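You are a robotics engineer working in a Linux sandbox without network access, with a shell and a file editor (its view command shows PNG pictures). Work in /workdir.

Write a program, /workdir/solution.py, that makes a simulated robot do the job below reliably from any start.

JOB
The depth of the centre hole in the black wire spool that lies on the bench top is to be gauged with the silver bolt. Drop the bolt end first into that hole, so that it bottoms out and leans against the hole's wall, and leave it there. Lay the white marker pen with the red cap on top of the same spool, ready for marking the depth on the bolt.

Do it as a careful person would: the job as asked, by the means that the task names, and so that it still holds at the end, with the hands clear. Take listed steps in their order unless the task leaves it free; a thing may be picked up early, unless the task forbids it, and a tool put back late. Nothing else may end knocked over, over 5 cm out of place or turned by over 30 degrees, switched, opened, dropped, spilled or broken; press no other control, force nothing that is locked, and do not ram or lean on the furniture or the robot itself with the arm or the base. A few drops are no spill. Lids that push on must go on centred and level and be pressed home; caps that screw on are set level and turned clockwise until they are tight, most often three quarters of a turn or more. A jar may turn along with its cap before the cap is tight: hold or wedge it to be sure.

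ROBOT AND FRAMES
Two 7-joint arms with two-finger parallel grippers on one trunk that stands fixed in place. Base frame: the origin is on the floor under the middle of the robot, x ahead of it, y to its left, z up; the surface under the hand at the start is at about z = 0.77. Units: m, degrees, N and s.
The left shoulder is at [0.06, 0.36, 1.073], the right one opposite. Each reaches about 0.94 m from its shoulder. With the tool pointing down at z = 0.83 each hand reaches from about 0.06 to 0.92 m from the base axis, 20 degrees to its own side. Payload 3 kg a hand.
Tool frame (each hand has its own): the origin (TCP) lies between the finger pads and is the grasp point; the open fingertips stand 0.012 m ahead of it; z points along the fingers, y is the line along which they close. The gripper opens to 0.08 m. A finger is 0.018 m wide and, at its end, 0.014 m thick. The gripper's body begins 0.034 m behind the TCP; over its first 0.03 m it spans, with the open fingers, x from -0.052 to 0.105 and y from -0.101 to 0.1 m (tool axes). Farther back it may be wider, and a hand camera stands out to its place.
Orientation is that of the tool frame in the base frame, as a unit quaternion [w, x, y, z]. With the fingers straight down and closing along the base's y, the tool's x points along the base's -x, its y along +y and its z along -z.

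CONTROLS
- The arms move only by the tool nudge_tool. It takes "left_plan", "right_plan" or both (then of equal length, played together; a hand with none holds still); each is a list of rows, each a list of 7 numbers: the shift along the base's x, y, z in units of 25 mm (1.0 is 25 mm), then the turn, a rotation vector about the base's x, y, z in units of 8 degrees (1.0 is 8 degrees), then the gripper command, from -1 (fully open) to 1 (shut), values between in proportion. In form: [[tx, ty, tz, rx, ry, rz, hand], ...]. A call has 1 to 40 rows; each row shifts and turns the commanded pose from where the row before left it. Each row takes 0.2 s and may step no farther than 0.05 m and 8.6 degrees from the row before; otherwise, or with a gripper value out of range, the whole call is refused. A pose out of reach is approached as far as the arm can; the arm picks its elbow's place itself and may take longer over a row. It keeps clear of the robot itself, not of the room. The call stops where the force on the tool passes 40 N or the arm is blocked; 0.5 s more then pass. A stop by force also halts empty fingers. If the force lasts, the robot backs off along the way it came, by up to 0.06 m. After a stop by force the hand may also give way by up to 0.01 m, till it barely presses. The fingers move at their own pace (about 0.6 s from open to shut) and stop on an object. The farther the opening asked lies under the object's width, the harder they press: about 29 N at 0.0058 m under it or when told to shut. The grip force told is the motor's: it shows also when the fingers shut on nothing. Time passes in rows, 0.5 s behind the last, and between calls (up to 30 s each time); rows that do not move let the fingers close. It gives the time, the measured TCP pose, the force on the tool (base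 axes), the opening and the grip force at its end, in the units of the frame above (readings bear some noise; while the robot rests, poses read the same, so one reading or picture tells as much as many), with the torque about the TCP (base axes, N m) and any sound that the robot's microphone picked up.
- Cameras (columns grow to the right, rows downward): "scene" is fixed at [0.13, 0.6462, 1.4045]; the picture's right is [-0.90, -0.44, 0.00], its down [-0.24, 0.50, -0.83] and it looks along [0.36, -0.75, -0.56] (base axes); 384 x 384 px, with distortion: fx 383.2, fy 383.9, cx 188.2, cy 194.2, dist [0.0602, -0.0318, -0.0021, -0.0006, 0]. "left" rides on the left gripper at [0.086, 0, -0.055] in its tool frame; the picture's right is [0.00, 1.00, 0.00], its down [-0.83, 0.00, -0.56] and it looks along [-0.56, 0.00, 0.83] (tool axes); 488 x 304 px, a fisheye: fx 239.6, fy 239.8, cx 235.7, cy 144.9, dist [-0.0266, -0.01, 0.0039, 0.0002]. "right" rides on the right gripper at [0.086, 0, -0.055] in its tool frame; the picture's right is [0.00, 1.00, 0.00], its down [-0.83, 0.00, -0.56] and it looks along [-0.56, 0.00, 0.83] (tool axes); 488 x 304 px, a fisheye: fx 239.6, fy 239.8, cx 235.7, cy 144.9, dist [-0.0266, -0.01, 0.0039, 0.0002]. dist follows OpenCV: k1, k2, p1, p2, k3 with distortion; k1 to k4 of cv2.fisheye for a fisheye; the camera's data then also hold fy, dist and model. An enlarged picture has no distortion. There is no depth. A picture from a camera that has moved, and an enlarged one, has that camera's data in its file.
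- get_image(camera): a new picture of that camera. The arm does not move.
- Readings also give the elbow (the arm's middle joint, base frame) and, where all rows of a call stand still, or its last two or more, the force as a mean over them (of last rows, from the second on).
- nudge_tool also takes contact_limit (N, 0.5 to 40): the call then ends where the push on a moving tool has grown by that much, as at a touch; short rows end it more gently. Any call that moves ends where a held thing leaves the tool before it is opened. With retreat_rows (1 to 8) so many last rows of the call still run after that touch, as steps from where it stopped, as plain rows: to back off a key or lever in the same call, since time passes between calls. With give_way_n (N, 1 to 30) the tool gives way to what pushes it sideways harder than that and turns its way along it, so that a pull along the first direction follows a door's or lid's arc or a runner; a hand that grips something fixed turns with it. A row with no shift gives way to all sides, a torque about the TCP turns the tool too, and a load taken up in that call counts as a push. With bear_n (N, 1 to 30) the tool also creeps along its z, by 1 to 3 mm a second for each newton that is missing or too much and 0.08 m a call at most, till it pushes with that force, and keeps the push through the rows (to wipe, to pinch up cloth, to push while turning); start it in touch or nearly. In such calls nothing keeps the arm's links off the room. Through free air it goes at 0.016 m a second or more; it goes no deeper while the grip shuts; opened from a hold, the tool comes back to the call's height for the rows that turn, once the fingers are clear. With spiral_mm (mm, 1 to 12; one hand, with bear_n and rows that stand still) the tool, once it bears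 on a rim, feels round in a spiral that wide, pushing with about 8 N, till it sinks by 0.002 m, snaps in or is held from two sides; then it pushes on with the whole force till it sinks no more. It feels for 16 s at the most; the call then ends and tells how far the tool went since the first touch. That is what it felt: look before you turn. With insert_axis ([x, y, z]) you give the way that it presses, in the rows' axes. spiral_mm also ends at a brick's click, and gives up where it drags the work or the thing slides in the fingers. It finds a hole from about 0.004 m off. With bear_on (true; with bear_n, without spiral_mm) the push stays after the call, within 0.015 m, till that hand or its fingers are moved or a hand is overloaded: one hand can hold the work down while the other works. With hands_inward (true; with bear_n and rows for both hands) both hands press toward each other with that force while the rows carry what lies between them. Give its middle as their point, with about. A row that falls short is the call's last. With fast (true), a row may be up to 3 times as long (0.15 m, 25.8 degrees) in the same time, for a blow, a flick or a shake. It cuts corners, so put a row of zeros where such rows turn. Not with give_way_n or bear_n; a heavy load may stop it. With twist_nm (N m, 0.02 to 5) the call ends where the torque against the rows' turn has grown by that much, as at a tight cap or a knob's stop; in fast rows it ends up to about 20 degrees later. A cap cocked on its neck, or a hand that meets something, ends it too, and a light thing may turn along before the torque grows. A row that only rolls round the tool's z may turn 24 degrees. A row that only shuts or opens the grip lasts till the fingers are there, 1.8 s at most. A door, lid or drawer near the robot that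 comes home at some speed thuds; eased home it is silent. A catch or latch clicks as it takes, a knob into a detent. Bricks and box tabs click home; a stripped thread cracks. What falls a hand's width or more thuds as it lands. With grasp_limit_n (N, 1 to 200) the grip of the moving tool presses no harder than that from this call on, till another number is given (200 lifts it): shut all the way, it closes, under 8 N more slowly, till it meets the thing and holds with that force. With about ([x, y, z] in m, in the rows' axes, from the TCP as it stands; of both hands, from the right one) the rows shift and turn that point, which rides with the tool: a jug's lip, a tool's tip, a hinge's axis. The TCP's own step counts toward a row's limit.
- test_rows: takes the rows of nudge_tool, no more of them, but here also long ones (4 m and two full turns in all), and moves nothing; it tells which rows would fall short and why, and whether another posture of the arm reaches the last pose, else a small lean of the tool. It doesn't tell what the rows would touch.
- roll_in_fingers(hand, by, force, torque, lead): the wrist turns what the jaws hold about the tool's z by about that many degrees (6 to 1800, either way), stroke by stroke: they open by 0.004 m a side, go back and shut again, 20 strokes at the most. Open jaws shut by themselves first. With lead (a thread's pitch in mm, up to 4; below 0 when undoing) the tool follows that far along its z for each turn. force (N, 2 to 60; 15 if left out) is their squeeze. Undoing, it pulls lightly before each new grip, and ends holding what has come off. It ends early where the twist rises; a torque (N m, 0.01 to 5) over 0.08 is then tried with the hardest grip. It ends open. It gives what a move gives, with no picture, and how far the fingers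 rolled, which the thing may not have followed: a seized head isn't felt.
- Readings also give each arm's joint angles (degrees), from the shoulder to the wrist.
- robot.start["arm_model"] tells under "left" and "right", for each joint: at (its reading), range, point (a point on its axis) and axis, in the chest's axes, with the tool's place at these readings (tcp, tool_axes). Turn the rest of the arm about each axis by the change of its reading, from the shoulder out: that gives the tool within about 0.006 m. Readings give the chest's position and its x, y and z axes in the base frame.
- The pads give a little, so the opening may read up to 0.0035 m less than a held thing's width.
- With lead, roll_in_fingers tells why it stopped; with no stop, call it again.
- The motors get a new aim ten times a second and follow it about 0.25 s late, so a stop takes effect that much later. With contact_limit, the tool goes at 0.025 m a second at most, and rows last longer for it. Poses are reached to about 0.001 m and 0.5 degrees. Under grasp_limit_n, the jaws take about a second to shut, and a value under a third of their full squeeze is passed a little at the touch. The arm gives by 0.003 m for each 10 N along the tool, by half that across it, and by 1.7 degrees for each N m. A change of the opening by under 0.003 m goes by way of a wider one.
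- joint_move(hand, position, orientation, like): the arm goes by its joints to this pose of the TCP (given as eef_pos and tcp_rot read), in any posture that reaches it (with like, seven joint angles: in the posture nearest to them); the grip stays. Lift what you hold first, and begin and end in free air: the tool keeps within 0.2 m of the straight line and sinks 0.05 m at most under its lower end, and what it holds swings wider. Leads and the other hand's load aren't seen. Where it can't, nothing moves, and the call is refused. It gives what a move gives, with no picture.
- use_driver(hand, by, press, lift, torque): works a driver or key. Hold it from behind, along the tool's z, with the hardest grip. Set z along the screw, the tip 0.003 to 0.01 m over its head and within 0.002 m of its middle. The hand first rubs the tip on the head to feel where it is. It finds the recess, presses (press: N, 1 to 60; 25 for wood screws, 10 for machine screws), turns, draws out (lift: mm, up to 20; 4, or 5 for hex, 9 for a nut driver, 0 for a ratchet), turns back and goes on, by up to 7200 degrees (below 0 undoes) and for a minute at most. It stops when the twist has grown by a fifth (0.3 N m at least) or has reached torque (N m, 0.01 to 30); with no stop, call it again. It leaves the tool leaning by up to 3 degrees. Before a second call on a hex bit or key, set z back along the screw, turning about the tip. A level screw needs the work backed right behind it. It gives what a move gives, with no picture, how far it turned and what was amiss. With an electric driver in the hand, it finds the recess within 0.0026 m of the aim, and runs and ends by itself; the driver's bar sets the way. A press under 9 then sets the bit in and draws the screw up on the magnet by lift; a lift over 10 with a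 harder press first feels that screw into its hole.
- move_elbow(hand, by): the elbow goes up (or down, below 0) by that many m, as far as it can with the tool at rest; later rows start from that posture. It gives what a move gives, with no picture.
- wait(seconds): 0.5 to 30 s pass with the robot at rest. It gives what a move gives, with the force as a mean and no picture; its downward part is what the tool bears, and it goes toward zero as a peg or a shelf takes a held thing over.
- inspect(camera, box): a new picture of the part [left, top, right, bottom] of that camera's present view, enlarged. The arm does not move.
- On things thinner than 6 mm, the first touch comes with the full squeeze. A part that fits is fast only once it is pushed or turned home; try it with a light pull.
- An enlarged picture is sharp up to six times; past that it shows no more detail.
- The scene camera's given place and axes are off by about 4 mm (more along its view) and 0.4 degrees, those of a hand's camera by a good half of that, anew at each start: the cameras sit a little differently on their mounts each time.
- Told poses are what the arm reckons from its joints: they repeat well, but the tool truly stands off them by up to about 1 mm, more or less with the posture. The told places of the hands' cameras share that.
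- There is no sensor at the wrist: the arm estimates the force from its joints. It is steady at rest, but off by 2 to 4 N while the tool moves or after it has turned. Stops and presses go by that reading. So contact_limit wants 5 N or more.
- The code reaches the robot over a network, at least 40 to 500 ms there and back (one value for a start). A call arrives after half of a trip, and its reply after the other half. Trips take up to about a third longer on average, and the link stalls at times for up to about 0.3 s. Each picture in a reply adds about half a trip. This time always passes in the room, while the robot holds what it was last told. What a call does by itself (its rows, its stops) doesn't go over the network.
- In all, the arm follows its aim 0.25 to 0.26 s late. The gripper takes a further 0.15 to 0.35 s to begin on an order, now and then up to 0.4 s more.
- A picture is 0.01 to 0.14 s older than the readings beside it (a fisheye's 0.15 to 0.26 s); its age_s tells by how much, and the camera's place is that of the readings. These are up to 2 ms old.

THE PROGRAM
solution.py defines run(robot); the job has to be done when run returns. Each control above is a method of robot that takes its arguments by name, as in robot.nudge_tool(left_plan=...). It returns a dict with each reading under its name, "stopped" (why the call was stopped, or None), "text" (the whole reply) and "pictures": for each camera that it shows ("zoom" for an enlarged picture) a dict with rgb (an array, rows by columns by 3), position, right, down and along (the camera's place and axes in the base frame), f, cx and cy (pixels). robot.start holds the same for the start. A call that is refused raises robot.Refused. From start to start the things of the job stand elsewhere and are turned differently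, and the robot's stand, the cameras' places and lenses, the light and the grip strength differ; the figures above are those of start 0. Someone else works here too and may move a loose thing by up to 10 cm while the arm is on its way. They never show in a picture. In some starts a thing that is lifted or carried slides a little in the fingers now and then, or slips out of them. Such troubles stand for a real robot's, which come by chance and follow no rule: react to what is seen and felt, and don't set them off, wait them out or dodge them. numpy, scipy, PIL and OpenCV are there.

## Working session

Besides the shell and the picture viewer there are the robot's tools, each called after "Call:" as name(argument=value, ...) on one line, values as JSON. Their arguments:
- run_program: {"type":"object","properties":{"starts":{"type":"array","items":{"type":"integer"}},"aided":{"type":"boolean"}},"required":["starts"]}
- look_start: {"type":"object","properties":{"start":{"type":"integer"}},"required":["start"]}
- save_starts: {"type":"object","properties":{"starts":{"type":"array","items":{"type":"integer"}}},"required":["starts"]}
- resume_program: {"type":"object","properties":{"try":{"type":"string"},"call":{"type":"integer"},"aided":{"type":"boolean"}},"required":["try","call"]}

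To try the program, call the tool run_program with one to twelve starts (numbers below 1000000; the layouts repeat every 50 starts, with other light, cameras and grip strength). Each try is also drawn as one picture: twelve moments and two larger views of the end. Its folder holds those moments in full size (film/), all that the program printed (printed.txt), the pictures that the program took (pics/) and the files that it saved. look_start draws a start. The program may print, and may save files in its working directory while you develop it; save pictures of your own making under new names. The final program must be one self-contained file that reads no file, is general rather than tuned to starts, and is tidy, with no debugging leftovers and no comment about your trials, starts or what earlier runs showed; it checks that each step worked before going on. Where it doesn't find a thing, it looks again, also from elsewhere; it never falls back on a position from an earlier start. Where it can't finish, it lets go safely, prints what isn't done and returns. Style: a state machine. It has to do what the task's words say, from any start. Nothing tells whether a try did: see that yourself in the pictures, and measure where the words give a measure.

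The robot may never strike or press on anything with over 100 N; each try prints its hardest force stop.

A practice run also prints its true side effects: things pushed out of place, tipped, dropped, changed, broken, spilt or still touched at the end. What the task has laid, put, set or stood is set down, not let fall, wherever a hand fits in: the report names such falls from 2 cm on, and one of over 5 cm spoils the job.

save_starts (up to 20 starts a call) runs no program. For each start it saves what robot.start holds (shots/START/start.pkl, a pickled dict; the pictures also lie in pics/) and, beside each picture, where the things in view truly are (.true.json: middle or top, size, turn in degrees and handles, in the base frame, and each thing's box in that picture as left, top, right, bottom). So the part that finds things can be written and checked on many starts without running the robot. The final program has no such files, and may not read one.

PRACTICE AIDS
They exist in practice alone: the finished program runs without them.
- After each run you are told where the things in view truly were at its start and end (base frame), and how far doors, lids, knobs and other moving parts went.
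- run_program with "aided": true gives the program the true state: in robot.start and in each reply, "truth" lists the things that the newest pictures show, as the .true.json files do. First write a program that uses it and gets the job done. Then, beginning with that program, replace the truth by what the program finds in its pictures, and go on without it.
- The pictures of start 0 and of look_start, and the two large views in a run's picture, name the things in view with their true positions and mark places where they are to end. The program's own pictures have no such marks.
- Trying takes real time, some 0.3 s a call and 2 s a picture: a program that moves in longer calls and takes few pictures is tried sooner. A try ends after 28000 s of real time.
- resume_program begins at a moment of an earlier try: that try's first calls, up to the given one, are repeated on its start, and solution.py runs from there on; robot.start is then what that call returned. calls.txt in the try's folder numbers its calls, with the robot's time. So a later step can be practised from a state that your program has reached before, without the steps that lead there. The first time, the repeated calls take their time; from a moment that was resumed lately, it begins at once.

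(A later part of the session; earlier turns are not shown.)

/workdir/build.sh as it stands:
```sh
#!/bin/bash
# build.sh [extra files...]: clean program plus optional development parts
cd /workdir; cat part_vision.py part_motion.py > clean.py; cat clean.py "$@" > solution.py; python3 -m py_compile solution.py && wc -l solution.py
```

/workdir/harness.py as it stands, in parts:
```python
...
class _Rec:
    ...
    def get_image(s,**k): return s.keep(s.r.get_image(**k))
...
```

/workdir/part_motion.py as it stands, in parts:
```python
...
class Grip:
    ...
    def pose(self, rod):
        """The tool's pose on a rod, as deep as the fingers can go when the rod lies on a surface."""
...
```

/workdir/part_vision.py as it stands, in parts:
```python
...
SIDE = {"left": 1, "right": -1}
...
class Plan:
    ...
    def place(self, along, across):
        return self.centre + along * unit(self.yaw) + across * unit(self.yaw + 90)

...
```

```bash
cd /workdir && cat part_motion.py
```

```text
# ---------------------------------------------------------------- grips

@dataclass(frozen=True)
class Grip:
    """One way to hold a rod. Of the grips that are possible, the one of least cost is used."""
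    along: float            # where on the rod the fingers close
    width: float            # how thick it is there
    turn: float             # the tool's yaw from the rod's
    pitch: float
    roll: float = 0.0
    skew: float = 0.0       # further yaw, which the closing fingers pass on to the rod
    back: float = 0.0       # how far the fingers stand off the rod's axis, away from the camera's side
    slack: float = 0.014    # how much wider than the rod the fingers open
    cost: float = 0.0

    @property
    def opening(self):
        return self.width + self.slack

    def pose(self, rod):
        """The tool's pose on a rod, as deep as the fingers can go when the rod lies on a surface."""
        height = frame((0, self.pitch, self.roll))[2]
        lowest = (np.vstack(finger_blocks(self.opening)) @ height).min()
        depth = (FINGER_GAP - lowest - AXIS_HEIGHT) / -height[2]
        yaw = rod.yaw + self.turn + self.skew
        pitch = self.pitch - rod.slope * np.cos(np.radians(self.turn))
        pose = Pose(rod.point(self.along) + self.back * unit(yaw), (yaw, pitch, self.roll))
        return pose.shifted(-depth * pose.axes[:, 2])

    def clears(self, rod, spool):
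        hand = self.pose(rod).hand(self.opening)
        floor = np.where(apart(hand, spool) < SPOOL_RADIUS + 0.003, SPOOL_TOP_Z, BENCH_Z)
        return np.all(hand[:, 2] > floor + 0.001)


# These lean the fingers toward the threaded end, so that the hand stays above the hole.
HEAD_GRIPS = [Grip(0.003 - HEAD_OFFSET, 0.018, turn, pitch, cost=cost)
              for turn, pitch, cost in ((0, -15, 0), (180, 28, 0), (0, -8, 1), (180, 18, 1))]

# These only serve to bring an awkwardly placed bolt into the open.
SPARE_GRIPS = [Grip(0.0, width, turn, pitch, skew=skew, slack=0.014 + 0.018 * np.tan(np.radians(abs(skew))),
                    cost=5 + abs(pitch - 3) / 12 + abs(skew) / 15)
               for width, turns, skews in ((0.009, (0, 180), (0, 20, -20, 40, -40)), (BOLT_LENGTH, (90, -90), (0,)))
               for turn, pitch, skew in itertools.product(turns, (0, 15, -15, 28, -25), skews)]

# These take it by its ends where it lies along the foot of the spool.
CORNER_GRIPS = [Grip(along, BOLT_LENGTH, turn, 21, back=back, cost=9 + abs(along) / 0.003 + back / 0.002)
                for along, turn, back in itertools.product((0, 0.003, -0.003), (90, -90), (0, 0.002, 0.004))]

# These take it by the shank, from any side, where it has come to stand on end.
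UPRIGHT_GRIPS = [Grip(-0.007, 0.009, 0, -30, skew=skew, back=back, slack=0.024, cost=back / 0.001)
                 for skew, back in itertools.product(range(0, 360, 20), (0, 0.004))]

PEN_GRIPS = [Grip(along, 0.017, turn, pitch, roll, cost=abs(along) / 0.015 + abs(pitch) / 10 + abs(roll) / 5)
             for along, turn, pitch, roll in itertools.product(
                 (0, -0.02, -0.045, 0.045), (0, 180), (0, 10, -10, 25), (0, 5, -5, 10, -10))]


@dataclass
class Thing:
    """What tells the bolt and the pen apart while they are looked for and picked up."""
    name: str
    length: float
    side: int               # of the bench, where the search begins
    grips: list
    lies_at: Callable
    rod: Rod = None         # as it was found last
    stayed: bool = False    # whether it was found twice in one place
    last_place: np.ndarray = None


def drop_pose(grip, hole, yaw):
    """The pose, at that yaw, that holds the bolt slanting into the hole as deep as the hand allows."""
    bolt = Rod(np.zeros(3), yaw - grip.turn, DROP_LEAN - 90)
    bolt.middle = hole - DROP_OFFSET * unit(bolt.yaw) - bolt.point(-HEAD_OFFSET)
    pose = grip.pose(bolt)
    return pose.raised(hole[2] + 0.003 - pose.hand(grip.opening)[:, 2].min())


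# ---------------------------------------------------------------- arms

class Hindered(Exception):
    """A move was stopped or is out of reach, or the held thing was lost."""


class Arm:
    def __init__(self, robot, name):
        self.robot, self.name, self.side = robot, name, SIDE[name]
        self.mirror = np.array([1, self.side, 1])
        self.lens = robot.start["pictures"][name]
        self.mount_error = np.zeros(3)
        self.opening = FULL_OPENING
        self.loaded = False
        self.note(robot.start)

    def note(self, reply):
        w, x, y, z = reply[f"{self.name}_tcp_rot"]
        turn = Rotation.from_quat([x, y, z, w]) * Rotation.from_matrix(FINGERS_DOWN)
        yaw, roll, pitch = turn.as_euler("ZXY", degrees=True)
        self.pose = Pose(reply[f"{self.name}_eef_pos"], (yaw, pitch, roll))
        self.width = reply[f"{self.name}_gripper_width"]

    def heading(self, place):
        return bearing(place - SHOULDER * self.mirror)

    def easy_yaw(self, place):
        """The yaw that leaves the wrist in the middle of its range."""
        return self.heading(place) - 45 * self.side

    def unwound(self, pose):
        """A pose's angles with the yaw counted so that the wrist never turns through its stop."""
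        easy = self.easy_yaw(pose.place)
        return np.array([easy + wrap(pose.angles[0] - easy), *pose.angles[1:]])

    def strain(self, pose):
        """A cost that rises steeply as the arm is stretched or folded, or the wrist wound up."""
        reach, axis = pose.place - SHOULDER * self.mirror, pose.axes[:, 2]
        span = np.hypot(reach @ axis - WRIST_BEHIND, np.linalg.norm(np.cross(reach, axis)) - WRIST_ASIDE)
        turn = abs(wrap(pose.angles[0] - self.easy_yaw(pose.place))) / 135
        return ((span - 0.46) / 0.2) ** 8 + turn ** 8 + turn / 2

    def rows(self, way, step, turn_step):
        rows = []
        for start, end in zip([self.pose, *way], way):
            shift, first, last = end.place - start.place, self.unwound(start), self.unwound(end)
            count = 1 + int(max(np.linalg.norm(shift) / step, np.linalg.norm(last - first) / turn_step))
            frames = [frame(angles) for angles in np.linspace(first, last, count + 1)]
            for before, after in zip(frames, frames[1:]):
                turn = Rotation.from_matrix(after @ before.T).as_rotvec(degrees=True)
                rows.append(np.r_[shift / count / 0.025, turn / 8, 1 - 2 * self.opening / FULL_OPENING].tolist())
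        return rows

    def play(self, way, step, **limits):
        """Go through some poses and come to rest. Returns why the arm was stopped, or None."""
        rows = self.rows([*way, way[-1], way[-1]], step, 7.5)
        for first in range(0, len(rows), 40):
            reply = self.robot.nudge_tool(**{f"{self.name}_plan": rows[first:first + 40]}, **limits)
            self.note(reply)
            if self.loaded and self.width < 0.004:
                self.loaded = False
                raise Hindered("the held thing slipped out")
            if reply["stopped"]:
                return reply["stopped"]
        return None

    def move(self, *way, wary=False):
        near_machines = margin(way[-1].place) < 0.09
        stopped = self.play(way, 0.03, **({"contact_limit": 20} if wary or near_machines else {}))
        if stopped or np.linalg.norm(self.pose.place - way[-1].place) > 0.006:
            raise Hindered(stopped or "the arm fell short")

    def feel(self, pose):
        """Creep toward a pose till something is touched. Returns whether it was."""
        return self.play([pose], 0.001, contact_limit=7) is not None

    def route(self, pose):
        """The way to a pose that passes above the things on the bench."""
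        return [self.pose.above(TRAVEL_Z), pose.above(TRAVEL_Z), pose]

    def travel(self, pose):
        self.move(*self.route(pose))

    def approach(self, pose):
        """Come to hover over a pose, warily from the height at which things may be met."""
        hover = pose.raised(HOVER)
        self.travel(hover.above(TRAVEL_Z))
        self.move(hover, wary=True)

    def choose(self, options):
        """Of some (cost, pose, ...) options, the cheapest one in reach, without its cost."""
        for _, pose, *rest in sorted(options, key=lambda option: option[0] + self.strain(option[1]))[:20]:
            rows = self.rows(self.route(pose), 0.08, 20)
            if "every row is in reach" in self.robot.test_rows(**{f"{self.name}_plan": rows})["text"]:
                return (pose, *rest) if rest else pose
        raise Hindered("no fitting pose is in reach")

    def withdraw(self):
        """Rise clear of things. Empty fingers then open wide, out of the camera's view."""
        if self.pose.place[2] < TRAVEL_Z:
            self.move(self.pose.above(TRAVEL_Z))
        if not self.loaded:
            self.opening = FULL_OPENING

    def park(self):
        self.withdraw()
        self.travel(Pose(PARKING_PLACE * self.mirror, (0, 0, 0)))

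    def grasp(self, width):
        """Shut the fingers. Returns whether they hold something of that width."""
        self.opening = 0.0
        self.play([self.pose], 0.03)
        self.loaded = abs(self.width - width) < 0.004
        return self.loaded

    def release(self, opening):
        self.opening, self.loaded = opening, False
        self.play([self.pose], 0.03)

    def look_down(self, point, distance, yaw=0, slant=0):
        """Bring the camera above a point, as near to that yaw as is easy."""
        self.withdraw()
        self.travel(self.choose([(abs(turn) / 60, view_pose(point, distance, yaw + turn, slant))
                                 for turn in range(-180, 180, 30)]))

    def picture(self):
        return Picture(self.robot.get_image(camera=self.name)["pictures"][self.name], self.mount_error, self.width)

    def zoom(self, point, radius):
        """An enlarged picture of what is within that radius of a point."""
        right, down, along = CAMERA_AXES @ self.pose.axes.T
        eye = self.pose.place + self.pose.axes @ CAMERA_PLACE
        view = Picture(dict(self.lens, position=eye, right=right, down=down, along=along), self.mount_error)
        size = np.array(self.lens["rgb"].shape[1::-1])
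        half = min(size.min() / 2, self.lens["f"] * radius / np.linalg.norm(point - eye))
        middle = np.clip(view.project(point), half, size - half)
        reply = self.robot.inspect(camera=self.name, box=[int(v) for v in (*(middle - half), *(middle + half))])
        return Picture(reply["pictures"]["zoom"], self.mount_error, self.width)


# ---------------------------------------------------------------- the job

class State(Enum):
    """Each state but the last two is carried out by the method of Job that has its name."""
    FIND_SPOOL = auto()
    UNCOVER_HOLE = auto()
    CHECK_HOLE = auto()
    FIND_BOLT = auto()
    PICK_BOLT = auto()
    FREE_BOLT = auto()
    DROP_BOLT = auto()
    TIP_BOLT = auto()
    PULL_BOLT = auto()
    FIND_PEN = auto()
    PICK_PEN = auto()
    LAY_PEN = auto()
    SHOVE = auto()
    RECOVER = auto()
    DONE = auto()
    GIVE_UP = auto()


class Job:
    """After every action the spool is looked at again, and what shows there decides the next step."""

    def __init__(self, robot):
        self.robot = robot
        self.arms = {name: Arm(robot, name) for name in SIDE}
        self.arm = self.arms["right"]   # the arm that is not parked
        self.bolt = Thing("bolt", BOLT_LENGTH, 1, HEAD_GRIPS + SPARE_GRIPS + CORNER_GRIPS, bolt_lies_at)
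        self.pen = Thing("pen", PEN_LENGTH, -1, PEN_GRIPS, pen_lies_at)
        self.thing = self.bolt          # the one being worked on
        self.grip = None
        self.misses = Counter()         # by grip
        self.resting_pose = None        # where the held thing can be put down at any time
        self.spool = None               # the middle of its top
        self.spool_view = None          # from straight above
        self.bolt_top = None            # while the bolt is in the hole
        self.bolt_leans = False

    def run(self):
        state, visits = State.FIND_SPOOL, Counter()
        while state not in (State.DONE, State.GIVE_UP) and visits[state] < MOST_VISITS:
            visits[state] += 1
            state = self.attempt(getattr(self, state.name.lower()))
        if state is State.DONE:
            print("Done: the bolt leans in the hole and the pen lies on the spool.")
        else:
            self.attempt(self.recover)
            if not self.bolt_leans:
                print("Not done: the bolt is not seen to lean in the hole.")
            print("Not done: the pen is not seen to lie on the spool.")
        self.attempt(self.arm.park)

    def attempt(self, step):
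        try:
            return step()
        except (Hindered, self.robot.Refused) as why:
            print(f"{step.__name__}: {why}")
            return State.RECOVER

    # Looking.

    def use_arm_for(self, point):
        """Work with the arm on a point's side, with the other out of its way. Both reach the spool."""
        wanted = self.arms["left" if point[1] > 0 else "right"]
        at_spool = self.spool is not None and apart(point, self.spool) < SPOOL_RADIUS
        if wanted is not self.arm and not at_spool and not self.arm.loaded:
            self.arm.park()
            self.arm = wanted

    def look_down(self, point, distance, yaw=0):
        self.use_arm_for(point)
        self.arm.look_down(point, distance, yaw)

    def search(self, last_place, side):
        """Wide pictures: from above the last known place, then from all over the bench."""
        if last_place is not None:
            self.look_down(at_height(last_place, BENCH_Z), 0.34)
            yield self.arm.picture()
        for way, (x, y) in itertools.product((side, -side), SEARCH_SPOTS):
            self.look_down(np.array([x, y * way, BENCH_Z]), 0.41)
            yield self.arm.picture()

    def circle_hole(self):
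        """Slanted pictures of the hole from three sides. They fix its place and the camera's on its mount."""
        arm, pictures, terms, middles = self.arm, [], [], []
        for turn in (120, 0, -120):
            arm.travel(view_pose(self.spool, 0.16, arm.easy_yaw(self.spool) + turn * arm.side, slant=34))
            picture = arm.zoom(self.spool, 0.04)
            hole = fit_hole(picture, self.spool)
            if hole is None:
                raise Hindered("the spool's hole is not where it was")
            middle, radius = hole
            pictures.append(picture)
            terms.append(np.c_[np.eye(3)[:, :2], -picture.tool_axes])
            middles.append(picture.eye + (middle - picture.eye) * HOLE_RADIUS / radius - SPOOL_TOP_Z * UP)
        fit = np.linalg.lstsq(np.vstack(terms), np.concatenate(middles), rcond=None)[0]
        self.spool = at_height(fit, SPOOL_TOP_Z)
        arm.mount_error = arm.mount_error + fit[2:]
        return [Picture(picture.data, arm.mount_error, arm.width) for picture in pictures]

    def find(self, thing, guesses, measure):
        """Search for a thing and measure each likely one from close by. Returns whether it was found."""
        self.thing = thing
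        for count, picture in enumerate(self.search(thing.last_place, thing.side)):
            for guess in guesses(picture):
                self.use_arm_for(guess.middle)
                if not self.arm.mount_error.any():
                    self.circle_hole()
                rod = measure(guess, -45 * (count % 3) * self.arm.side)
                if rod is not None:
                    thing.stayed = thing.rod is not None and apart(rod.middle, thing.rod.middle) < 0.002
                    thing.rod, thing.last_place = rod, rod.middle
                    return True
        print(f"The {thing.name} is nowhere to be seen.")
        return False

    def bolt_guesses(self, picture):
        """Bright bars and spots first. On a bright ground only the thread tells, in enlarged pictures."""
        yield from rod_guesses(picture, bolt_likeness, self.spool)
        for top in rod_guesses(picture, top_likeness, self.spool, BOLT_LENGTH)[:1]:
            yield Rod(top.middle - BOLT_LENGTH / 2 * UP, 0, slope=-90)
        below = at_height(picture.eye, BENCH_Z)
        self.look_down(below, 0.3)
        for tile in np.vstack([self.spool + square(0.045, 0.1), below + square(0.09, 0.1)]) + AXIS_HEIGHT * UP:
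            if apart(tile, below) < 0.15:
                yield from thread_guesses(self.arm.zoom(tile, 0.06), tile)

    def pen_guesses(self, picture):
        return rod_guesses(picture, pen_likeness, self.spool)

    def covers_hole(self, pen):
        aside = abs((pen.middle - self.spool) @ unit(pen.yaw + 90))
        return pen.middle[2] > SPOOL_TOP_Z and aside < HOLE_RADIUS + 0.006

    def hole_is_covered(self):
        return self.pen.rod is not None and any(map(self.covers_hole, self.pen_guesses(self.spool_view)))

    def brightness(self, place):
        """Of the spool's top around a place, as a cost: the bolt shows best on a dark ground."""
        return 20 * Plan(self.spool_view, place, 0.04, 0.002).light().mean()

    def measure_bolt(self, guess, yaw):
        if guess.upright:
            return self.measure_upright(guess)
        self.look_down(guess.middle, 0.2, yaw)
        return fit_bolt(self.arm.zoom(guess.middle, 0.05), guess)

    def measure_upright(self, guess):
        pictures = []
        for turn in (45, -45):      # both face the spool, so that it can't hide the bolt
            self.arm.look_down(guess.middle, 0.18, bearing(self.spool - guess.middle) + turn, slant=34)
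            pictures.append(self.arm.zoom(guess.middle, 0.04))
        return fit_upright(pictures, guess)

    def measure_pen(self, guess, yaw):
        self.look_down(guess.middle, 0.22, yaw)
        arm = self.arm
        first = arm.zoom(guess.middle, 0.11)
        arm.move(arm.choose([(0, arm.pose.shifted(way * arm.pose.axes[:, 1])) for way in (0.07, -0.07)]))
        return fit_pen([first, arm.zoom(guess.middle, 0.11)], guess)

    # Handling.

    def pick(self, grips):
        """Grasp the thing being worked on. Returns None once it is held, or else the state to go to."""
        arm, thing = self.arm, self.thing
        grips = [grip for grip in grips if grip.clears(thing.rod, self.spool)]
        if not grips:
            return State.SHOVE
        pose, self.grip = arm.choose([(grip.cost + 3 * self.misses[grip], grip.pose(thing.rod), grip)
                                      for grip in grips])
        arm.opening, self.resting_pose = self.grip.opening, pose
        arm.approach(pose)
        if not (thing.stayed or thing.rod.upright or thing.lies_at(arm.picture(), thing.rod)):
            print(f"The {thing.name} has moved.")
            return State.FIND_BOLT if thing is self.bolt else State.FIND_PEN
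        if arm.feel(pose):
            arm.move(arm.pose.raised(0.001))
        if arm.pose.place[2] < pose.place[2] + 0.007 and arm.grasp(self.grip.width):
            return None
        self.misses[self.grip] += 1
        raise Hindered("the grasp missed")

    def hover_over_spool(self, pose):
        """Carry the held thing to a pose. Returns whether the spool still stands where it was."""
        self.arm.travel(pose)
        hole = fit_hole(self.arm.picture(), self.spool)
        if hole is not None and apart(hole[0], self.spool) < 0.008:
            return True
        for picture in self.search(None, self.arm.side):
            for guess in spool_guesses(picture):
                hole = fit_hole(self.arm.zoom(guess, 0.06), guess)
                if hole is None:
                    continue
                if apart(hole[0], self.spool) > 0.005:
                    self.spool = hole[0]
                    return False
                self.arm.travel(pose)
                return True
        raise Hindered("the spool is nowhere to be seen")

    def set_down(self, pose):
        """Lower the held thing till it bears on what is under it, and let go."""
        arm = self.arm
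        arm.approach(pose)
        if arm.feel(pose) and arm.pose.place[2] > pose.place[2] + 0.008:
            arm.feel(pose)      # a drooping end has touched first
        arm.release(arm.width + 0.01)
        self.thing.last_place = pose.place

    def lay_on_spool(self, ring, cost):
        """Lay the held thing beside the hole, on the side of least cost. Returns whether it is there."""
        arm, options = self.arm, []
        for side, turn in itertools.product(range(0, 360, 15), (90, -90)):
            rod = Rod(self.spool + ring * unit(side) + AXIS_HEIGHT * UP, side + turn)
            pose = replace(self.grip, skew=0).pose(rod)
            way = abs(arm.unwound(pose) - arm.unwound(arm.pose))[0] / 90 + apart(pose.place, arm.pose.place) / 0.2
            options.append((cost(rod.middle) + way, pose))
        pose = arm.choose(options)
        if not self.hover_over_spool(pose.above(TRAVEL_Z)):
            return False
        self.set_down(pose)
        return True

    def skim(self, point, yaw, opening):
        """Bring the fingertips to a hair above the level of the spool's top."""
        arm, place = self.arm, at_height(point, SPOOL_TOP_Z + FINGER_TIP)
        pose = arm.choose([(0, Pose(place, (yaw + turn, 0, 0))) for turn in (0, 180)])
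        arm.opening = opening
        arm.approach(pose)
        arm.feel(pose.raised(-0.006))
        arm.move(arm.pose.raised(0.0008))

    # The states. Each returns the next one.

    def find_spool(self):
        last_seen = [] if self.spool is None else [self.spool]
        for picture in self.search(self.spool, self.bolt.side):
            for guess in spool_guesses(picture) + last_seen:
                self.arm.look_down(guess, 0.22)
                self.spool_view = self.arm.zoom(guess, SPOOL_RADIUS)
                hole = fit_hole(self.spool_view, guess)
                if hole is not None:
                    self.spool = hole[0]
                    return State.UNCOVER_HOLE if self.hole_is_covered() else State.CHECK_HOLE
        print("The spool is nowhere to be seen.")
        return State.GIVE_UP

    def uncover_hole(self):
        """The pen hides the bolt: see to the pen first, and look at the bolt afterwards."""
        self.bolt_leans = False
        return State.FIND_PEN

    def check_hole(self):
        offset, shine = shine_in_hole(self.spool_view, self.spool)
        pictures, leaned_before = self.circle_hole(), self.bolt_leans
        bolt = bolt_at_hole(pictures, self.spool) if shine else None
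        lean = 0 if bolt is None else 90 + bolt.slope
        upright = lean < LEAST_LEAN and shine > 0.7 * THREAD_WIDTH
        head_first = lean < 33 and 0.7 * THREAD_WIDTH < shine < 1.15 * THREAD_WIDTH
        self.bolt_leans = LEAST_LEAN <= lean < MOST_LEAN and not head_first
        self.bolt_top = bolt.point(-HEAD_OFFSET) if self.bolt_leans else self.spool + offset
        if self.bolt_leans:
            return State.FIND_PEN
        if leaned_before:
            return State.FIND_SPOOL     # look once more before touching it
        if head_first:
            return State.PULL_BOLT
        return State.TIP_BOLT if upright else State.FIND_BOLT

    def find_bolt(self):
        return State.PICK_BOLT if self.find(self.bolt, self.bolt_guesses, self.measure_bolt) else State.GIVE_UP

    def pick_bolt(self):
        grips = UPRIGHT_GRIPS if self.bolt.rod.upright else self.bolt.grips
        return self.pick(grips) or (State.DROP_BOLT if self.grip in HEAD_GRIPS else State.FREE_BOLT)

    def free_bolt(self):
        """Lay the bolt on the spool's top, where nothing keeps the hand from its head."""
        return State.FIND_BOLT if self.lay_on_spool(BOLT_RING, self.brightness) else State.FREE_BOLT

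    def drop_bolt(self):
        arm = self.arm
        turns = (100, 80, 60, -100) if self.grip.turn == 0 else (-50, -80, 0, 50)
        pose = arm.choose([(3 * rank, drop_pose(self.grip, self.spool, arm.heading(self.spool) + turn * arm.side))
                           for rank, turn in enumerate(turns)])
        entry = pose.raised(THREAD_LENGTH)
        if not self.hover_over_spool(entry.shifted(0.015 * UP - 0.05 * unit(bearing(pose.axes[:, 2])))):
            return State.DROP_BOLT
        arm.move(entry.raised(0.015), entry)
        if arm.feel(pose) and arm.pose.place[2] > pose.place[2] + 0.012:
            raise Hindered("the bolt does not go into the hole")
        arm.release(self.grip.opening + 0.004)
        return State.FIND_SPOOL

    def tip_bolt(self):
        """Push an upright bolt over against the hole's far wall with the shut fingers."""
        outward = bearing(self.bolt_top - self.spool)
        self.skim(self.bolt_top + 0.032 * unit(outward), outward, 0.0)
        self.arm.feel(self.arm.pose.shifted(-0.029 * unit(outward)))
        return State.FIND_SPOOL

    def pull_bolt(self):
        """Draw out a bolt that has gone in head first, and stand it beside the hole to be gripped anew."""
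        arm, offset, self.thing = self.arm, self.bolt_top - self.spool, self.bolt
        self.skim(self.bolt_top, bearing(offset) + 90, THREAD_WIDTH + 0.01)
        arm.release(THREAD_WIDTH + 0.001)
        arm.feel(arm.pose.shifted(-offset))     # the fingers fit in only at the hole's middle
        arm.feel(Pose(self.spool, arm.pose.angles))
        place = min((self.spool + BOLT_RING * unit(side) for side in range(0, 360, 30)), key=self.brightness)
        lifted = arm.pose.raised(SPOOL_TOP_Z - BENCH_Z)
        self.resting_pose = lifted.shifted(place - self.spool).raised(-0.002)
        if not arm.grasp(THREAD_WIDTH):
            raise Hindered("the grasp missed")
        arm.move(lifted.raised(HOVER), wary=True)
        self.set_down(self.resting_pose)
        return State.FIND_BOLT

    def find_pen(self):
        if not self.find(self.pen, self.pen_guesses, self.measure_pen):
            return State.GIVE_UP
        pen = self.pen.rod
        on_top = pen.middle[2] > SPOOL_TOP_Z and abs(pen.slope) < 3 and apart(pen.middle, self.spool) < 0.065
        if not on_top or self.covers_hole(pen):
            return State.PICK_PEN
        return State.DONE if self.bolt_leans else State.CHECK_HOLE

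    def pick_pen(self):
        return self.pick(self.pen.grips) or State.LAY_PEN

    def lay_pen(self):
        def nearness_to_bolt(place):
            return 100 * (self.bolt_top is not None and apart(place, self.bolt_top) < PEN_RING + 0.002)

        return State.FIND_SPOOL if self.lay_on_spool(PEN_RING, nearness_to_bolt) else State.LAY_PEN

    def shove(self):
        """Push a thing that lies too near the spool along its length, to where it is best gripped."""
        arm, thing, rod, options = self.arm, self.thing, self.thing.rod, []
        for end, push in itertools.product((1, -1), np.arange(0.012, 0.11, 0.008)):
            pushed = Rod(rod.point(-end * push), rod.yaw)
            outcome = min((grip.cost for grip in thing.grips if grip.clears(pushed, self.spool)), default=30)
            outcome += (rod.middle - pushed.middle)[0] / 0.03       # rather away from the bench's front edge
            touch = thing.length / 2 + 0.0215                       # a finger's outside meets the end here
            for turn, pitch, back in itertools.product((90, -90), (0, 21), (0, 0.004, 0.008)):
                stroke = [Grip(end * along, 0, turn, pitch, back=back)
                          for along in np.linspace(touch + 0.007, touch - push, 5)]
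                if all(grip.clears(rod, self.spool) for grip in stroke):
                    cost = outcome + push / 0.01 + pitch / 30 + back / 0.003 + 3 * self.misses[stroke[0]]
                    options.append((cost, stroke[0].pose(rod), stroke[-1].pose(rod), stroke[0]))
        first, last, self.grip = arm.choose(options)
        self.misses[self.grip] += 1         # if a further push is needed, another way is tried
        arm.opening = self.grip.opening
        arm.approach(first)
        if not arm.feel(first):
            arm.feel(last)
        return State.FIND_SPOOL

    def recover(self):
        """Put back what is still held, empty the hand and begin with a fresh look."""
        if self.arm.loaded:
            self.set_down(self.resting_pose)
        elif self.arm.opening == 0:
            self.arm.release(min(self.arm.width + 0.014, FULL_OPENING))
        return State.FIND_SPOOL


def run(robot):
    Job(robot).run()
```

```bash
cd /workdir && cat part_vision.py
```

```text
"""Gauge the spool's centre hole with the bolt, then lay the marker pen on the spool.

Lengths are in metres and angles in degrees. Places are in the base frame unless
a name or a comment says otherwise.
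"""
import itertools
from collections import Counter
from dataclasses import dataclass, replace
from enum import Enum, auto
from typing import Callable

import cv2
import numpy as np
from scipy import ndimage, optimize
from scipy.spatial.transform import Rotation

# The things of the job.
BENCH_Z = 0.77
SPOOL_TOP_Z = BENCH_Z + 0.055
SPOOL_RADIUS = 0.1
HOLE_RADIUS = 0.026
BOLT_LENGTH = 0.057
THREAD_LENGTH = 0.05
THREAD_WIDTH = 0.01
THREAD_PITCH = 0.0015
HEAD_OFFSET = 0.025         # from the bolt's middle to the middle of its head
PEN_LENGTH = 0.135
CAP_OFFSET = 0.043          # from the pen's middle to the middle of its red cap
PLUG_OFFSET = -0.066        # and to the middle of the red plug at its other end
AXIS_HEIGHT = 0.009         # of the lying pen, and of the lying bolt at its head

# The robot.
SIDE = {"left": 1, "right": -1}
SHOULDER = np.array([0.06, 0.36, 1.073])                                        # of the left arm
WRIST_BEHIND, WRIST_ASIDE = 0.207, 0.088                                        # from the TCP
CAMERA_PLACE = np.array([0.086, 0.0, -0.055])                                   # tool frame
CAMERA_AXES = np.array([[0, 1, 0], [-0.826, 0, -0.563], [-0.563, 0, 0.826]])    # right, down, along
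SIGHT_ANGLE = 26            # between the fingers and the line of sight that is aimed at things
FULL_OPENING = 0.08
FINGER_TIP = 0.012
UP = np.array([0.0, 0.0, 1.0])
FINGERS_DOWN = np.diag([-1.0, 1.0, -1.0])

# The way of working. Places are those of the left arm; the right arm mirrors them.
WORK_AREA = np.array([0.84, 0.55])      # how far ahead and to each side; machines stand beyond it
PARKING_PLACE = np.array([0.38, 0.45, 1.1])
SEARCH_SPOTS = [(0.46, 0.22), (0.62, 0.12), (0.62, 0.4), (0.38, 0.05), (0.38, 0.42)]
TRAVEL_Z = SPOOL_TOP_Z + 0.05
HOVER = 0.03                # the last stretch to a thing is gone slowly, feeling for a touch
FINGER_GAP = 0.002          # between the fingertips and the surface under a thing that they take
DROP_LEAN = 20              # of the bolt from upright when it is let go
DROP_OFFSET = 0.0085        # of its head from the hole's middle then
LEAST_LEAN = 9              # under this the bolt can stand by itself on its end
MOST_LEAN = 60              # over this it lies across the hole
PEN_RING = 0.043            # from the hole's middle to where the pen is laid
BOLT_RING = 0.06            # and to where the bolt is laid to be gripped anew
MOST_VISITS = 20            # to any one state


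# ---------------------------------------------------------------- geometry

def unit(yaw):
    return np.array([np.cos(np.radians(yaw)), np.sin(np.radians(yaw)), 0.0])


def normalised(vectors):
    return vectors / np.linalg.norm(vectors, axis=-1, keepdims=True)


def bearing(vector):
    return np.degrees(np.arctan2(vector[1], vector[0]))


def wrap(angle):
    return (angle + 180) % 360 - 180


def apart(a, b):
    """Horizontal distance between points."""
    return np.linalg.norm(np.asarray(a)[..., :2] - np.asarray(b)[..., :2], axis=-1)


def margin(points):
    """How far points are from the far edge and the sides of the work area."""
    return np.min(WORK_AREA - abs(points[..., :2]), axis=-1)


def at_height(point, z):
    return np.array([point[0], point[1], z])


def frame(angles):
    """Tool axes for (yaw, pitch, roll). Zero is fingers down; a positive pitch raises the camera."""
    yaw, pitch, roll = angles
    return Rotation.from_euler("ZXY", [yaw, roll, pitch], degrees=True).as_matrix() @ FINGERS_DOWN


def block(xs, ys, zs, spacing=0.006):
    """Points that fill the ranges xs and ys at each of the depths zs."""
    spans = [np.linspace(a, b, int((b - a) / spacing) + 2) for a, b in (xs, ys)]
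    return np.stack(np.meshgrid(*spans, zs), -1).reshape(-1, 3)


def square(half, spacing):
    return block((-half, half), (-half, half), (0,), spacing)


def pairs(first, second):
    """Every row of first with every row of second."""
    return np.repeat(first, len(second), 0), np.tile(second, (len(first), 1))


def finger_blocks(opening):
    """Pads and shanks of both fingers, in the tool frame."""
    y = opening / 2
    pad = block((-0.009, 0.009), (y, y + 0.0145), (FINGER_TIP, -0.007))
    shank = np.vstack([block((-0.009, 0.009), (y + 0.008, y + 0.016), (-0.007,)),
                       block((-0.011, 0.011), (y + 0.011, y + 0.026), (-0.022, -0.034))])
    return [pad, shank, pad * [1, -1, 1], shank * [1, -1, 1]]


def hand_points(opening):
    """Outline of fingers, body, rear housing and camera, in the tool frame."""
    body = block((-0.021, 0.021), (-0.103, 0.103), (-0.034, -0.06))
    housing = block((-0.052, -0.02), (-0.017, 0.017), (-0.044, -0.08))
    camera = [block((x, x), (-0.016, 0.016), (z,))
              for x, z in ((0.073, -0.06), (0.091, -0.047), (0.108, -0.068))]
    return np.vstack([*finger_blocks(opening), body, housing, *camera])


class Pose:
    """Place and (yaw, pitch, roll) of a tool."""

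    def __init__(self, place, angles):
        self.place, self.angles = np.array(place, float), np.array(angles, float)
        self.axes = frame(angles)

    def shifted(self, shift):
        return Pose(self.place + shift, self.angles)

    def raised(self, height):
        return self.shifted(height * UP)

    def above(self, z):
        return self.raised(max(z - self.place[2], 0))

    def hand(self, opening):
        return hand_points(opening) @ self.axes.T + self.place


def view_pose(point, distance, yaw, slant=0):
    """The pose whose camera sees a point from that distance, slant degrees off the vertical."""
    pose = Pose(point, (yaw, SIGHT_ANGLE - slant, 0))
    sight = np.array([-np.sin(np.radians(SIGHT_ANGLE)), 0, np.cos(np.radians(SIGHT_ANGLE))])
    return pose.shifted(-pose.axes @ (CAMERA_PLACE + distance * sight))


@dataclass
class Rod:
    """A bolt or a pen. Its yaw points to the bolt's threaded end, or to the pen's cap."""
    middle: np.ndarray
    yaw: float
    slope: float = 0.0

    @property
    def upright(self):
        return self.slope == -90

    def point(self, along):
        slope = np.radians(self.slope)
        return self.middle + along * (np.cos(slope) * unit(self.yaw) + np.sin(slope) * UP)


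# ---------------------------------------------------------------- vision

LEVEL_AXES = np.array([unit(yaw) for yaw in range(0, 180, 10)])


class Picture:
    """A hand camera's picture. mount_error (tool frame) corrects the camera's told place."""

    def __init__(self, data, mount_error=(0, 0, 0), opening=FULL_OPENING):
        self.data = data
        self.axes = np.array([data["right"], data["down"], data["along"]])
        self.tool_axes = self.axes.T @ CAMERA_AXES
        self.tcp = data["position"] - self.tool_axes @ CAMERA_PLACE
        self.eye = data["position"] + self.tool_axes @ mount_error
        self.opening = opening

    def project(self, points):
        x, y, z = np.moveaxis((points - self.eye) @ self.axes.T, -1, 0)
        if self.data.get("model") == "fisheye":
            r = np.hypot(x, y) + 1e-9
            t = np.minimum(np.arctan2(r, z), 1.5)
            scale = t * np.polyval([*self.data["dist"][::-1], 1], t * t) / r
        else:
            scale = 1 / np.maximum(z, 1e-3)
        f = self.data["f"]
        return np.stack([self.data["cx"] + f * x * scale,
                         self.data["cy"] + self.data.get("fy", f) * y * scale], -1)

    def sample(self, points):
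        """Colours at a grid of points, and which of them the camera sees past its own hand."""
        rgb = self.data["rgb"].astype(np.float32)
        pixels = self.project(points).astype(np.float32)
        clear = np.ones(rgb.shape[:2], np.uint8)
        for part in finger_blocks(self.opening):
            outline = self.project(part @ self.tool_axes.T + self.tcp).astype(np.int32)
            cv2.fillConvexPoly(clear, cv2.convexHull(outline), 0)
        right, down, along = np.moveaxis((points - self.eye) @ self.axes.T, -1, 0)
        seen = cv2.remap(clear, pixels, None, cv2.INTER_NEAREST) > 0
        seen &= (down < 0.62 * along) & (np.hypot(right, down) < 1.7 * along)
        return cv2.remap(rgb, pixels, None, cv2.INTER_LINEAR, borderMode=cv2.BORDER_REPLICATE), seen


class Plan:
    """A picture redrawn to scale on the level plane through centre. Columns run along yaw."""

    def __init__(self, picture, centre, half, cell, yaw=0.0):
        self.centre, self.cell, self.yaw = centre, cell, yaw
        self.steps = np.arange(-round(half / cell), round(half / cell) + 1) * cell
        self.along, self.across = np.meshgrid(self.steps, self.steps)
        self.points = self.place(self.along[..., None], self.across[..., None])
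        self.rgb, self.seen = picture.sample(self.points)

    def place(self, along, across):
        return self.centre + along * unit(self.yaw) + across * unit(self.yaw + 90)

    def blur(self, layer, size):
        return cv2.GaussianBlur(layer.astype(np.float32), (0, 0), size / self.cell)

    def light(self):
        """Log brightness, so that contrasts don't depend on the exposure."""
        return np.log(self.rgb.mean(-1) + 10)

    def whiteness(self):
        return np.log(self.rgb.min(-1) + 10)

    def redness(self):
        red, green, blue = np.moveaxis(self.rgb, -1, 0)
        return (red - np.maximum(green, blue) - np.maximum(green - blue, 0)) / (red + 20)

    def read(self, layer, along, across):
        """Values of a layer at places given in the plan's own axes."""
        index = (np.array(np.broadcast_arrays(across, along)) - self.steps[0]) / self.cell
        return ndimage.map_coordinates(layer, index, order=1, mode="nearest")

    def shifted(self, layer, yaw, along, across=0.0):
        """For each cell, the layer's value at that offset from it."""
        dx, dy, _ = np.round((along * unit(yaw) + across * unit(yaw + 90)) / self.cell).astype(int)
        return np.roll(layer, (-dy, -dx), (0, 1))

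    def peaks(self, score, least, count):
        """Cells of the best local maxima within the work area."""
        score = np.where(self.seen & (margin(self.points) > 0), score, -np.inf)
        cells = []
        while len(cells) < count and score.max() > least:
            cells.append(np.unravel_index(score.argmax(), score.shape))
            score[apart(self.points, self.points[cells[-1]]) < 0.04] = -np.inf
        return cells


def spool_guesses(picture):
    """Places that look like a dark round hole at the height of the spool's top."""
    plan = Plan(picture, at_height(picture.eye, SPOOL_TOP_Z), 0.5, 0.002)
    dy, dx = np.gradient(plan.blur(plan.light(), 0.002))
    strength = np.hypot(dx, dy) + 0.03
    score = np.mean([plan.shifted((dx * unit(yaw)[0] + dy * unit(yaw)[1]) / strength, yaw, HOLE_RADIUS)
                     for yaw in range(0, 360, 10)], 0)
    return [plan.points[cell] for cell in plan.peaks(score, 0.6, 3)]


def fit_hole(picture, guess):
    """Middle and apparent radius of the spool's hole near a guess, or None."""
    plan = Plan(picture, guess, 0.045, 0.0004)
    light = plan.blur(plan.light(), 0.0005)
    radii = np.arange(0.016, 0.036, 0.0001)
    spokes = np.array([unit(yaw)[:2] for yaw in range(0, 360, 4)])
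    along, across = spokes.T[..., None] * radii
    rise = np.gradient(plan.read(np.exp(light), along, across), axis=1)
    rise *= plan.read(ndimage.minimum_filter(plan.seen, 7).astype(float), along, across) > 0.5
    edge_radii = radii[rise.argmax(1)]
    inside, outside = (plan.read(light, *(spokes.T * (edge_radii + step))) for step in (-0.003, 0.003))
    edge = (spokes * edge_radii[:, None])[outside - inside > 0.25]
    enough = 0.38 * len(spokes)         # the pen and the bolt's head may hide the rest
    if len(edge) < enough:
        return None

    def misfit(circle):
        return apart(edge, circle) - circle[2]

    def support(circle):
        return np.sum(abs(misfit(circle)) < 0.001)

    circle = max(block((-0.01, 0.01), (-0.01, 0.01), (HOLE_RADIUS,), 0.001), key=support)
    circle = optimize.least_squares(misfit, circle, loss="cauchy", f_scale=0.0003, x_scale=0.001).x
    if support(circle) < enough or abs(circle[2] - HOLE_RADIUS) > 0.003:
        return None
    return plan.place(*circle[:2]), circle[2]


def bolt_likeness(plan):
    """Returns a function of yaw that scores each cell as the middle of a short, thin, bright bar."""
    light = plan.blur(plan.light(), 0.002)
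    grey = plan.blur(plan.whiteness(), 0.002)

    def score(yaw):
        bar = np.sort([plan.shifted(grey, yaw, s) for s in np.linspace(-0.019, 0.019, 5)], 0)
        ring = [(s, t) for s in (-0.015, 0, 0.015) for t in (-0.011, 0.011)] + [(-0.04, 0), (0.04, 0)]
        around = np.sort([plan.shifted(light, yaw, s, t) for s, t in ring], 0)
        return bar[:2].mean(0) - around[-2:].mean(0)

    return score


def top_likeness(plan):
    """Returns a function of yaw that scores each cell as the bright top of a bolt that stands on end."""
    light = plan.blur(plan.light(), 0.002)
    grey = plan.blur(plan.whiteness(), 0.003)

    def score(yaw):     # the rest of the bolt may show in the ring's gap
        return grey - np.max([plan.shifted(light, yaw + turn, 0.016) for turn in range(-135, 136, 45)], 0)

    return score


def pen_likeness(plan):
    """Returns a function of yaw that scores each cell as the middle of a white bar with a red cap."""
    red = plan.blur(plan.redness(), 0.002)
    white = plan.blur(plan.whiteness(), 0.002)

    def score(yaw):
        cap = np.min([plan.shifted(red, yaw, s) for s in (0.03, 0.042, 0.054)], 0)
        barrel = np.min([plan.shifted(white, yaw, s) for s in (-0.048, -0.036, 0.0, 0.008)], 0)
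        beside = np.median([plan.shifted(white, yaw, s, t)
                            for s in (-0.045, 0.0, 0.04) for t in (-0.02, 0.02)], 0)
        return np.minimum(cap, 0.6 * (barrel - beside))

    return score


def rod_guesses(picture, likeness, spool, height=AXIS_HEIGHT):
    """Likely rods on the bench and on the spool's top, the clearest and nearest first."""
    found = []
    on_bench = Plan(picture, at_height(picture.eye, BENCH_Z + height), 0.44, 0.002)
    on_spool = Plan(picture, spool + height * UP, 0.18, 0.002)
    share = (picture.eye[2] - on_spool.centre[2]) / (picture.eye[2] - on_bench.centre[2])
    on_bench.seen &= apart(picture.eye + share * (on_bench.points - picture.eye), spool) > SPOOL_RADIUS
    on_spool.seen &= apart(on_spool.points, spool) < SPOOL_RADIUS
    yaws = np.arange(0, 360, 10)
    for plan in (on_bench, on_spool):
        scores = np.array(list(map(likeness(plan), yaws)))
        best, turn = scores.max(0), yaws[scores.argmax(0)]
        rank = best * (best > 0.17) / (1 + (apart(plan.points, picture.eye) / 0.25) ** 2)
        found += [(rank[cell], Rod(plan.points[cell], turn[cell])) for cell in plan.peaks(rank, 0, 3)]
    return [rod for _, rod in sorted(found, key=lambda pair: -pair[0])[:3]]


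def thread_match(picture, middles, axes):
    """For each line in space, how well the picture along it keeps step with sixteen turns of thread."""
    grey = picture.data["rgb"].mean(-1).astype(np.float32)
    ripple = np.sign(cv2.GaussianBlur(grey, (0, 0), 0.8) - cv2.GaussianBlur(grey, (0, 0), 2.2))
    turns = np.arange(-8, 8, 0.25)
    pixels = picture.project(middles[:, None] + THREAD_PITCH * turns[:, None] * axes[:, None])
    across = normalised(np.cross(axes, middles - picture.eye))
    aside = picture.project(middles + 0.0006 * across) - picture.project(middles)
    lanes = [(pixels + lane * aside[:, None]).astype(np.float32) for lane in range(-2, 3)]
    profiles = np.mean([cv2.remap(ripple, lane, None, cv2.INTER_LINEAR) for lane in lanes], 0)
    waves = np.exp(2j * np.pi * np.outer(turns, np.linspace(0.94, 1.06, 5)))
    return abs(profiles @ waves).max(1) / len(turns)


def thread_guesses(picture, centre):
    """The likely bolt, if any, where thread shows on the level around centre in an enlarged picture."""
    middles, axes = pairs(centre + square(0.06, 0.004), LEVEL_AXES)
    match = thread_match(picture, middles, axes)
    threaded = match > 0.3
    return [Rod(middles[threaded].mean(0), bearing(axes[match.argmax()]))] if threaded.any() else []


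def fit_thread(picture, guess):
    """The strip near a guess that ripples most at the thread's pitch."""
    plan = Plan(picture, guess.middle, 0.05, 0.0002, guess.yaw)
    ripple = plan.blur(plan.light(), 0.0002) - plan.blur(plan.light(), 0.0006)
    ripple = np.tanh(ripple / (5 * np.median(abs(ripple)) + 1e-6)) * plan.seen
    phase = 2 * np.pi * plan.along / THREAD_PITCH
    parts = [ndimage.gaussian_filter(ripple * wave(phase), (1, 8)) for wave in (np.cos, np.sin)]
    thread = np.minimum(np.hypot(*parts), 0.35)

    cell, strips = 0.0004, []
    along, across = np.meshgrid(*[np.arange(-0.05, 0.05, cell)] * 2)
    size = round(THREAD_LENGTH / cell), round(THREAD_WIDTH / cell)
    for turn in range(-20, 21):
        cos, sin, _ = unit(turn)
        turned = np.array([along * cos - across * sin, along * sin + across * cos])
        cover = cv2.blur(plan.read(thread, *turned), size, borderType=cv2.BORDER_CONSTANT)
        strips.append((cover.max(), Rod(plan.place(*turned.reshape(2, -1)[:, cover.argmax()]), guess.yaw + turn)))
    return max(strips, key=lambda pair: pair[0])[1]


def head_edges(picture, bolt):
    """How strongly the lengthwise edges of a hexagon head show on both sides of the bolt's axis."""
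    plan = Plan(picture, bolt.point(-HEAD_OFFSET), 0.011, 0.0002, bolt.yaw)
    band = plan.blur(plan.light(), 0.0003)[:, abs(plan.steps) < 0.002]
    steps = abs(np.median(np.diff(band, axis=0), axis=1))
    return steps.reshape(2, -1).sum(1).min()


def fit_bolt(picture, guess):
    """The lying bolt near a guess in an enlarged picture, or None."""
    thread = fit_thread(picture, guess)
    lanes = thread.middle + np.outer(np.linspace(-0.004, 0.004, 9), unit(thread.yaw + 90))
    if thread_match(picture, lanes, unit(thread.yaw)[None]).max() < 0.22:
        return None
    shift = (BOLT_LENGTH - THREAD_LENGTH) / 2
    bolts = [Rod(thread.point(-shift), thread.yaw), Rod(thread.point(shift), thread.yaw + 180)]
    edges = [head_edges(picture, bolt) for bolt in bolts]
    return bolts[np.argmax(edges)] if max(edges) > 1.5 * min(edges) + 0.08 else None


def fit_upright(pictures, guess):
    """The bolt that stands on end near a guess in slanted pictures from two sides, or None."""
    middles, axes = pairs(guess.middle + square(0.01, 0.001), UP[None])
    match = np.min([thread_match(picture, middles - 0.008 * UP, axes) for picture in pictures], 0)
    if match.max() < 0.22:
        return None
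    return replace(guess, middle=middles[match > 0.7 * match.max()].mean(0))


def bolt_lies_at(picture, bolt):
    """Whether the bright shank still shows where it was found."""
    plan = Plan(picture, bolt.middle, 0.04, 0.0005, bolt.yaw)
    light = plan.blur(plan.light(), 0.001)
    along = np.linspace(0.0, 0.022, 8)[:, None]
    shank = plan.read(light, along, np.linspace(-0.003, 0.003, 5)).max(1)
    beside = plan.read(light, along, np.array([-0.009, 0.009])).max(1)
    return np.median(shank - beside) > 0.15


def pen_lies_at(picture, pen):
    """Whether the red cap and the white barrel still show where they were found."""
    def redness(along):
        return np.median(Plan(picture, pen.point(along), 0.004, 0.001).redness())

    return min(map(redness, (0.04, 0.055))) > 0.15 + max(map(redness, (-0.04, 0.0)))


def pen_marks(picture, guess):
    """Where the pen's red cap and red plug appear on the level plane of a guess, or None."""
    plan = Plan(picture, guess.middle, 0.11, 0.0005, guess.yaw)
    red = plan.blur(plan.redness(), 0.0005) * plan.seen
    level = np.percentile(red[(abs(plan.along - CAP_OFFSET) < 0.02) & (abs(plan.across) < 0.015)], 85)
    mask = ndimage.binary_opening(red > max(0.5 * level, 0.2), np.ones((3, 3)))
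    labels, count = ndimage.label(ndimage.binary_closing(mask, np.ones((17, 3))))    # bridges highlights
    blobs = [plan.points[labels == label] for label in range(1, count + 1)]
    marks = []
    for offset, areas in ((CAP_OFFSET, (450e-6, 2200e-6)), (PLUG_OFFSET, (40e-6, 600e-6))):
        middles = [blob.mean(0) for blob in blobs if areas[0] < len(blob) * plan.cell ** 2 < areas[1]]
        misses = [apart(middle, guess.point(offset)) for middle in middles]
        if not misses or min(misses) > 0.04:
            return None
        marks.append(middles[np.argmin(misses)])
    return marks


def fit_pen(pictures, guess):
    """The pen near a guess from two pictures taken side by side, or None. It may be propped up."""
    marks = [pen_marks(picture, guess) for picture in pictures]
    if any(found is None for found in marks):
        return None
    first, second = (picture.eye for picture in pictures)
    ends = []
    for a, b in zip(*marks):
        depth = np.linalg.lstsq(np.column_stack([a - first, second - b]), second - first, rcond=None)[0][0]
        ends.append(first + depth * (a - first) - AXIS_HEIGHT / 2 * UP)     # the axis is under what shows
    if abs(np.linalg.norm(ends[0] - ends[1]) - (CAP_OFFSET - PLUG_OFFSET)) > 0.012:
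        return None
    for z in (BENCH_Z + AXIS_HEIGHT, SPOOL_TOP_Z + AXIS_HEIGHT):
        if all(abs(end[2] - z) < 0.012 for end in ends):
            ends = [at_height(end, z) for end in ends]
    cap, plug = ends
    axis = normalised(cap - plug)
    middle = (cap + plug - axis * (CAP_OFFSET + PLUG_OFFSET)) / 2
    return Rod(middle, bearing(axis), np.degrees(np.arcsin(axis[2])))


def bolt_at_hole(pictures, hole):
    """The bolt that slanted pictures from several sides show in the hole or across it, or None."""
    room = HOLE_RADIUS - 0.0045
    spots = hole + square(room, 0.0033)
    spots = spots[apart(spots, hole) < room + 0.0005]
    feet, tops = pairs(spots - 0.052 * UP, spots - 0.02 * UP)
    down = normalised(feet - tops)
    fits = apart(feet - THREAD_LENGTH * down, hole) < room
    standing = (feet - BOLT_LENGTH / 2 * down)[fits], down[fits]
    middles, axes = np.concatenate([standing, pairs(spots + AXIS_HEIGHT * UP, LEVEL_AXES)], axis=1)
    match = np.linalg.norm([thread_match(picture, middles, axes) for picture in pictures], axis=0)
    best = match.argmax()
    if match[best] > 0.3:
        return Rod(middles[best], bearing(axes[best]), np.degrees(np.arcsin(axes[best, 2])))
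    return None


def shine_in_hole(picture, hole):
    """Offset and width of the widest patch in the hole that outshines the spool, seen from straight above."""
    plan = Plan(picture, hole, 0.03, 0.0004)
    light, radius = plan.blur(plan.light(), 0.0005), apart(plan.points, hole)
    inside = radius < HOLE_RADIUS - 0.001
    level = np.median(light[radius > HOLE_RADIUS + 0.002]) - 0.1
    if np.mean(light[inside] > level) < 0.015:
        return np.zeros(3), 0.0
    depth = ndimage.distance_transform_edt(inside & (light > max(level, light[inside].max() - 0.7)))
    return plan.points[depth > 0.9 * depth.max()].mean(0) - hole, 2 * depth.max() * plan.cell
```

```bash
cd /workdir && cat > x_resume.py <<'E'

_run0=run
def run(robot):
    st=dict(robot.wait(seconds=0.5)); st['pictures']={h:robot.get_image(camera=h)['pictures'][h] for h in SIDE}
    robot.start=st; _run0(robot)
def _prelude(job,rec): job.arm=min(job.arms.values(),key=lambda a:a.pose.place[2])
E
./build.sh harness.py x_resume.py; cat lg.py; sed -n 215,222p runs/030_start14228/calls.txt | cut -c1-200
```

```text
1165 solution.py
import sys,glob,re
for d in sorted(glob.glob(f'runs/{sys.argv[1]}_*'),key=lambda s:int(s.split('start')[1])):
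    o=d[9:]+': '
    for l in open(d+'/log.txt'):
        w=l.split()
        if not w: continue
        if w[0]=='=>':
            if w[1] in('find_bolt','find_pen') and 'ERR' in l: o+=f"{w[1][5:]}({','.join(w[-7::2])}) "
            elif w[1]=='check_hole': o+='H'+(l.split('head ')[1].split()[0])+(f"/rc{w[-3]}/z{w[-1]} " if 'rc' in l and 'None' not in l else ' ')
            elif w[1].startswith('pick') and w[2] not in('FIND_BOLT','FIND_PEN'): o+='G['+','.join(re.findall(r'=(-?[\d.]+)',l.replace('22000000000000002','22'))[:7])+'] '
            elif w[1] not in('find_spool','park'): o+=w[1]+' '
        elif w[0]=='PRINT': o+='<'+l[6:50].strip()+'> '
        elif w[0]=='LEAN': o+='L'+w[1]+' '
        elif w[0]=='test': o+='t '
        elif 'stopped' in l: o+='STOP40 ' if '40 N' in l else 's '
        elif 'Error' in l: o+=l
    print(o)
215 454.4 s test_rows
216 459.4 s nudge_tool
217 461.3 s nudge_tool
218 461.4 s test_rows
219 465.1 s nudge_tool
220 465.3 s get_image
221 465.7 s test_rows
222 467.8 s nudge_tool
```

Call:
resume_program(try="030_start14228", call=219, aided=true)

```text
start 14228: the program ran to its end; ended at 668 s after 100 calls; force stops 0; side effects: none; picture: runs/031_start14228/film.png
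truly, at the start (base frame, m): bolt middle [0.467, 0.081, 0.779], turned 7.0 degrees; welding wire spool middle [0.53, -0.05, 0.797], turned -90.0 degrees; marker pen middle [0.492, -0.307, 0.779], turned -168.0 degrees; abrasive sponge middle [0.665, -0.32, 0.786]; aluminium test plate middle [0.73, 0.175, 0.773], turned -92.0 degrees; torch trigger middle [0.757, -0.233, 0.788], slid to -0.0 (shut 0.0, open 0.005); welding torch middle [0.761, -0.201, 0.788], turned -145.0 degrees; gas nozzle middle [0.75, -0.038, 0.788], turned -145.0 degrees; pliers middle [0.672, 0.41, 0.778], turned -94.0 degrees; wire brush middle [0.775, 0.4, 0.79], turned -86.0 degrees
truly, at the end (base frame, m): bolt middle [0.538, -0.053, 0.799], turned 124.0 degrees; welding wire spool middle [0.53, -0.05, 0.797], turned -90.0 degrees; marker pen middle [0.521, -0.009, 0.834], turned -165.0 degrees; pliers middle [0.672, 0.41, 0.778], turned -94.0 degrees; abrasive sponge middle [0.665, -0.32, 0.786]
truly, parts that move: torch trigger slides from 0 (shut) to 5 (open) mm: -0 at the start, -0 to -0 on the way, -0 at the end
Done: the bolt leans in the hole and the pen lies on the spool.
```

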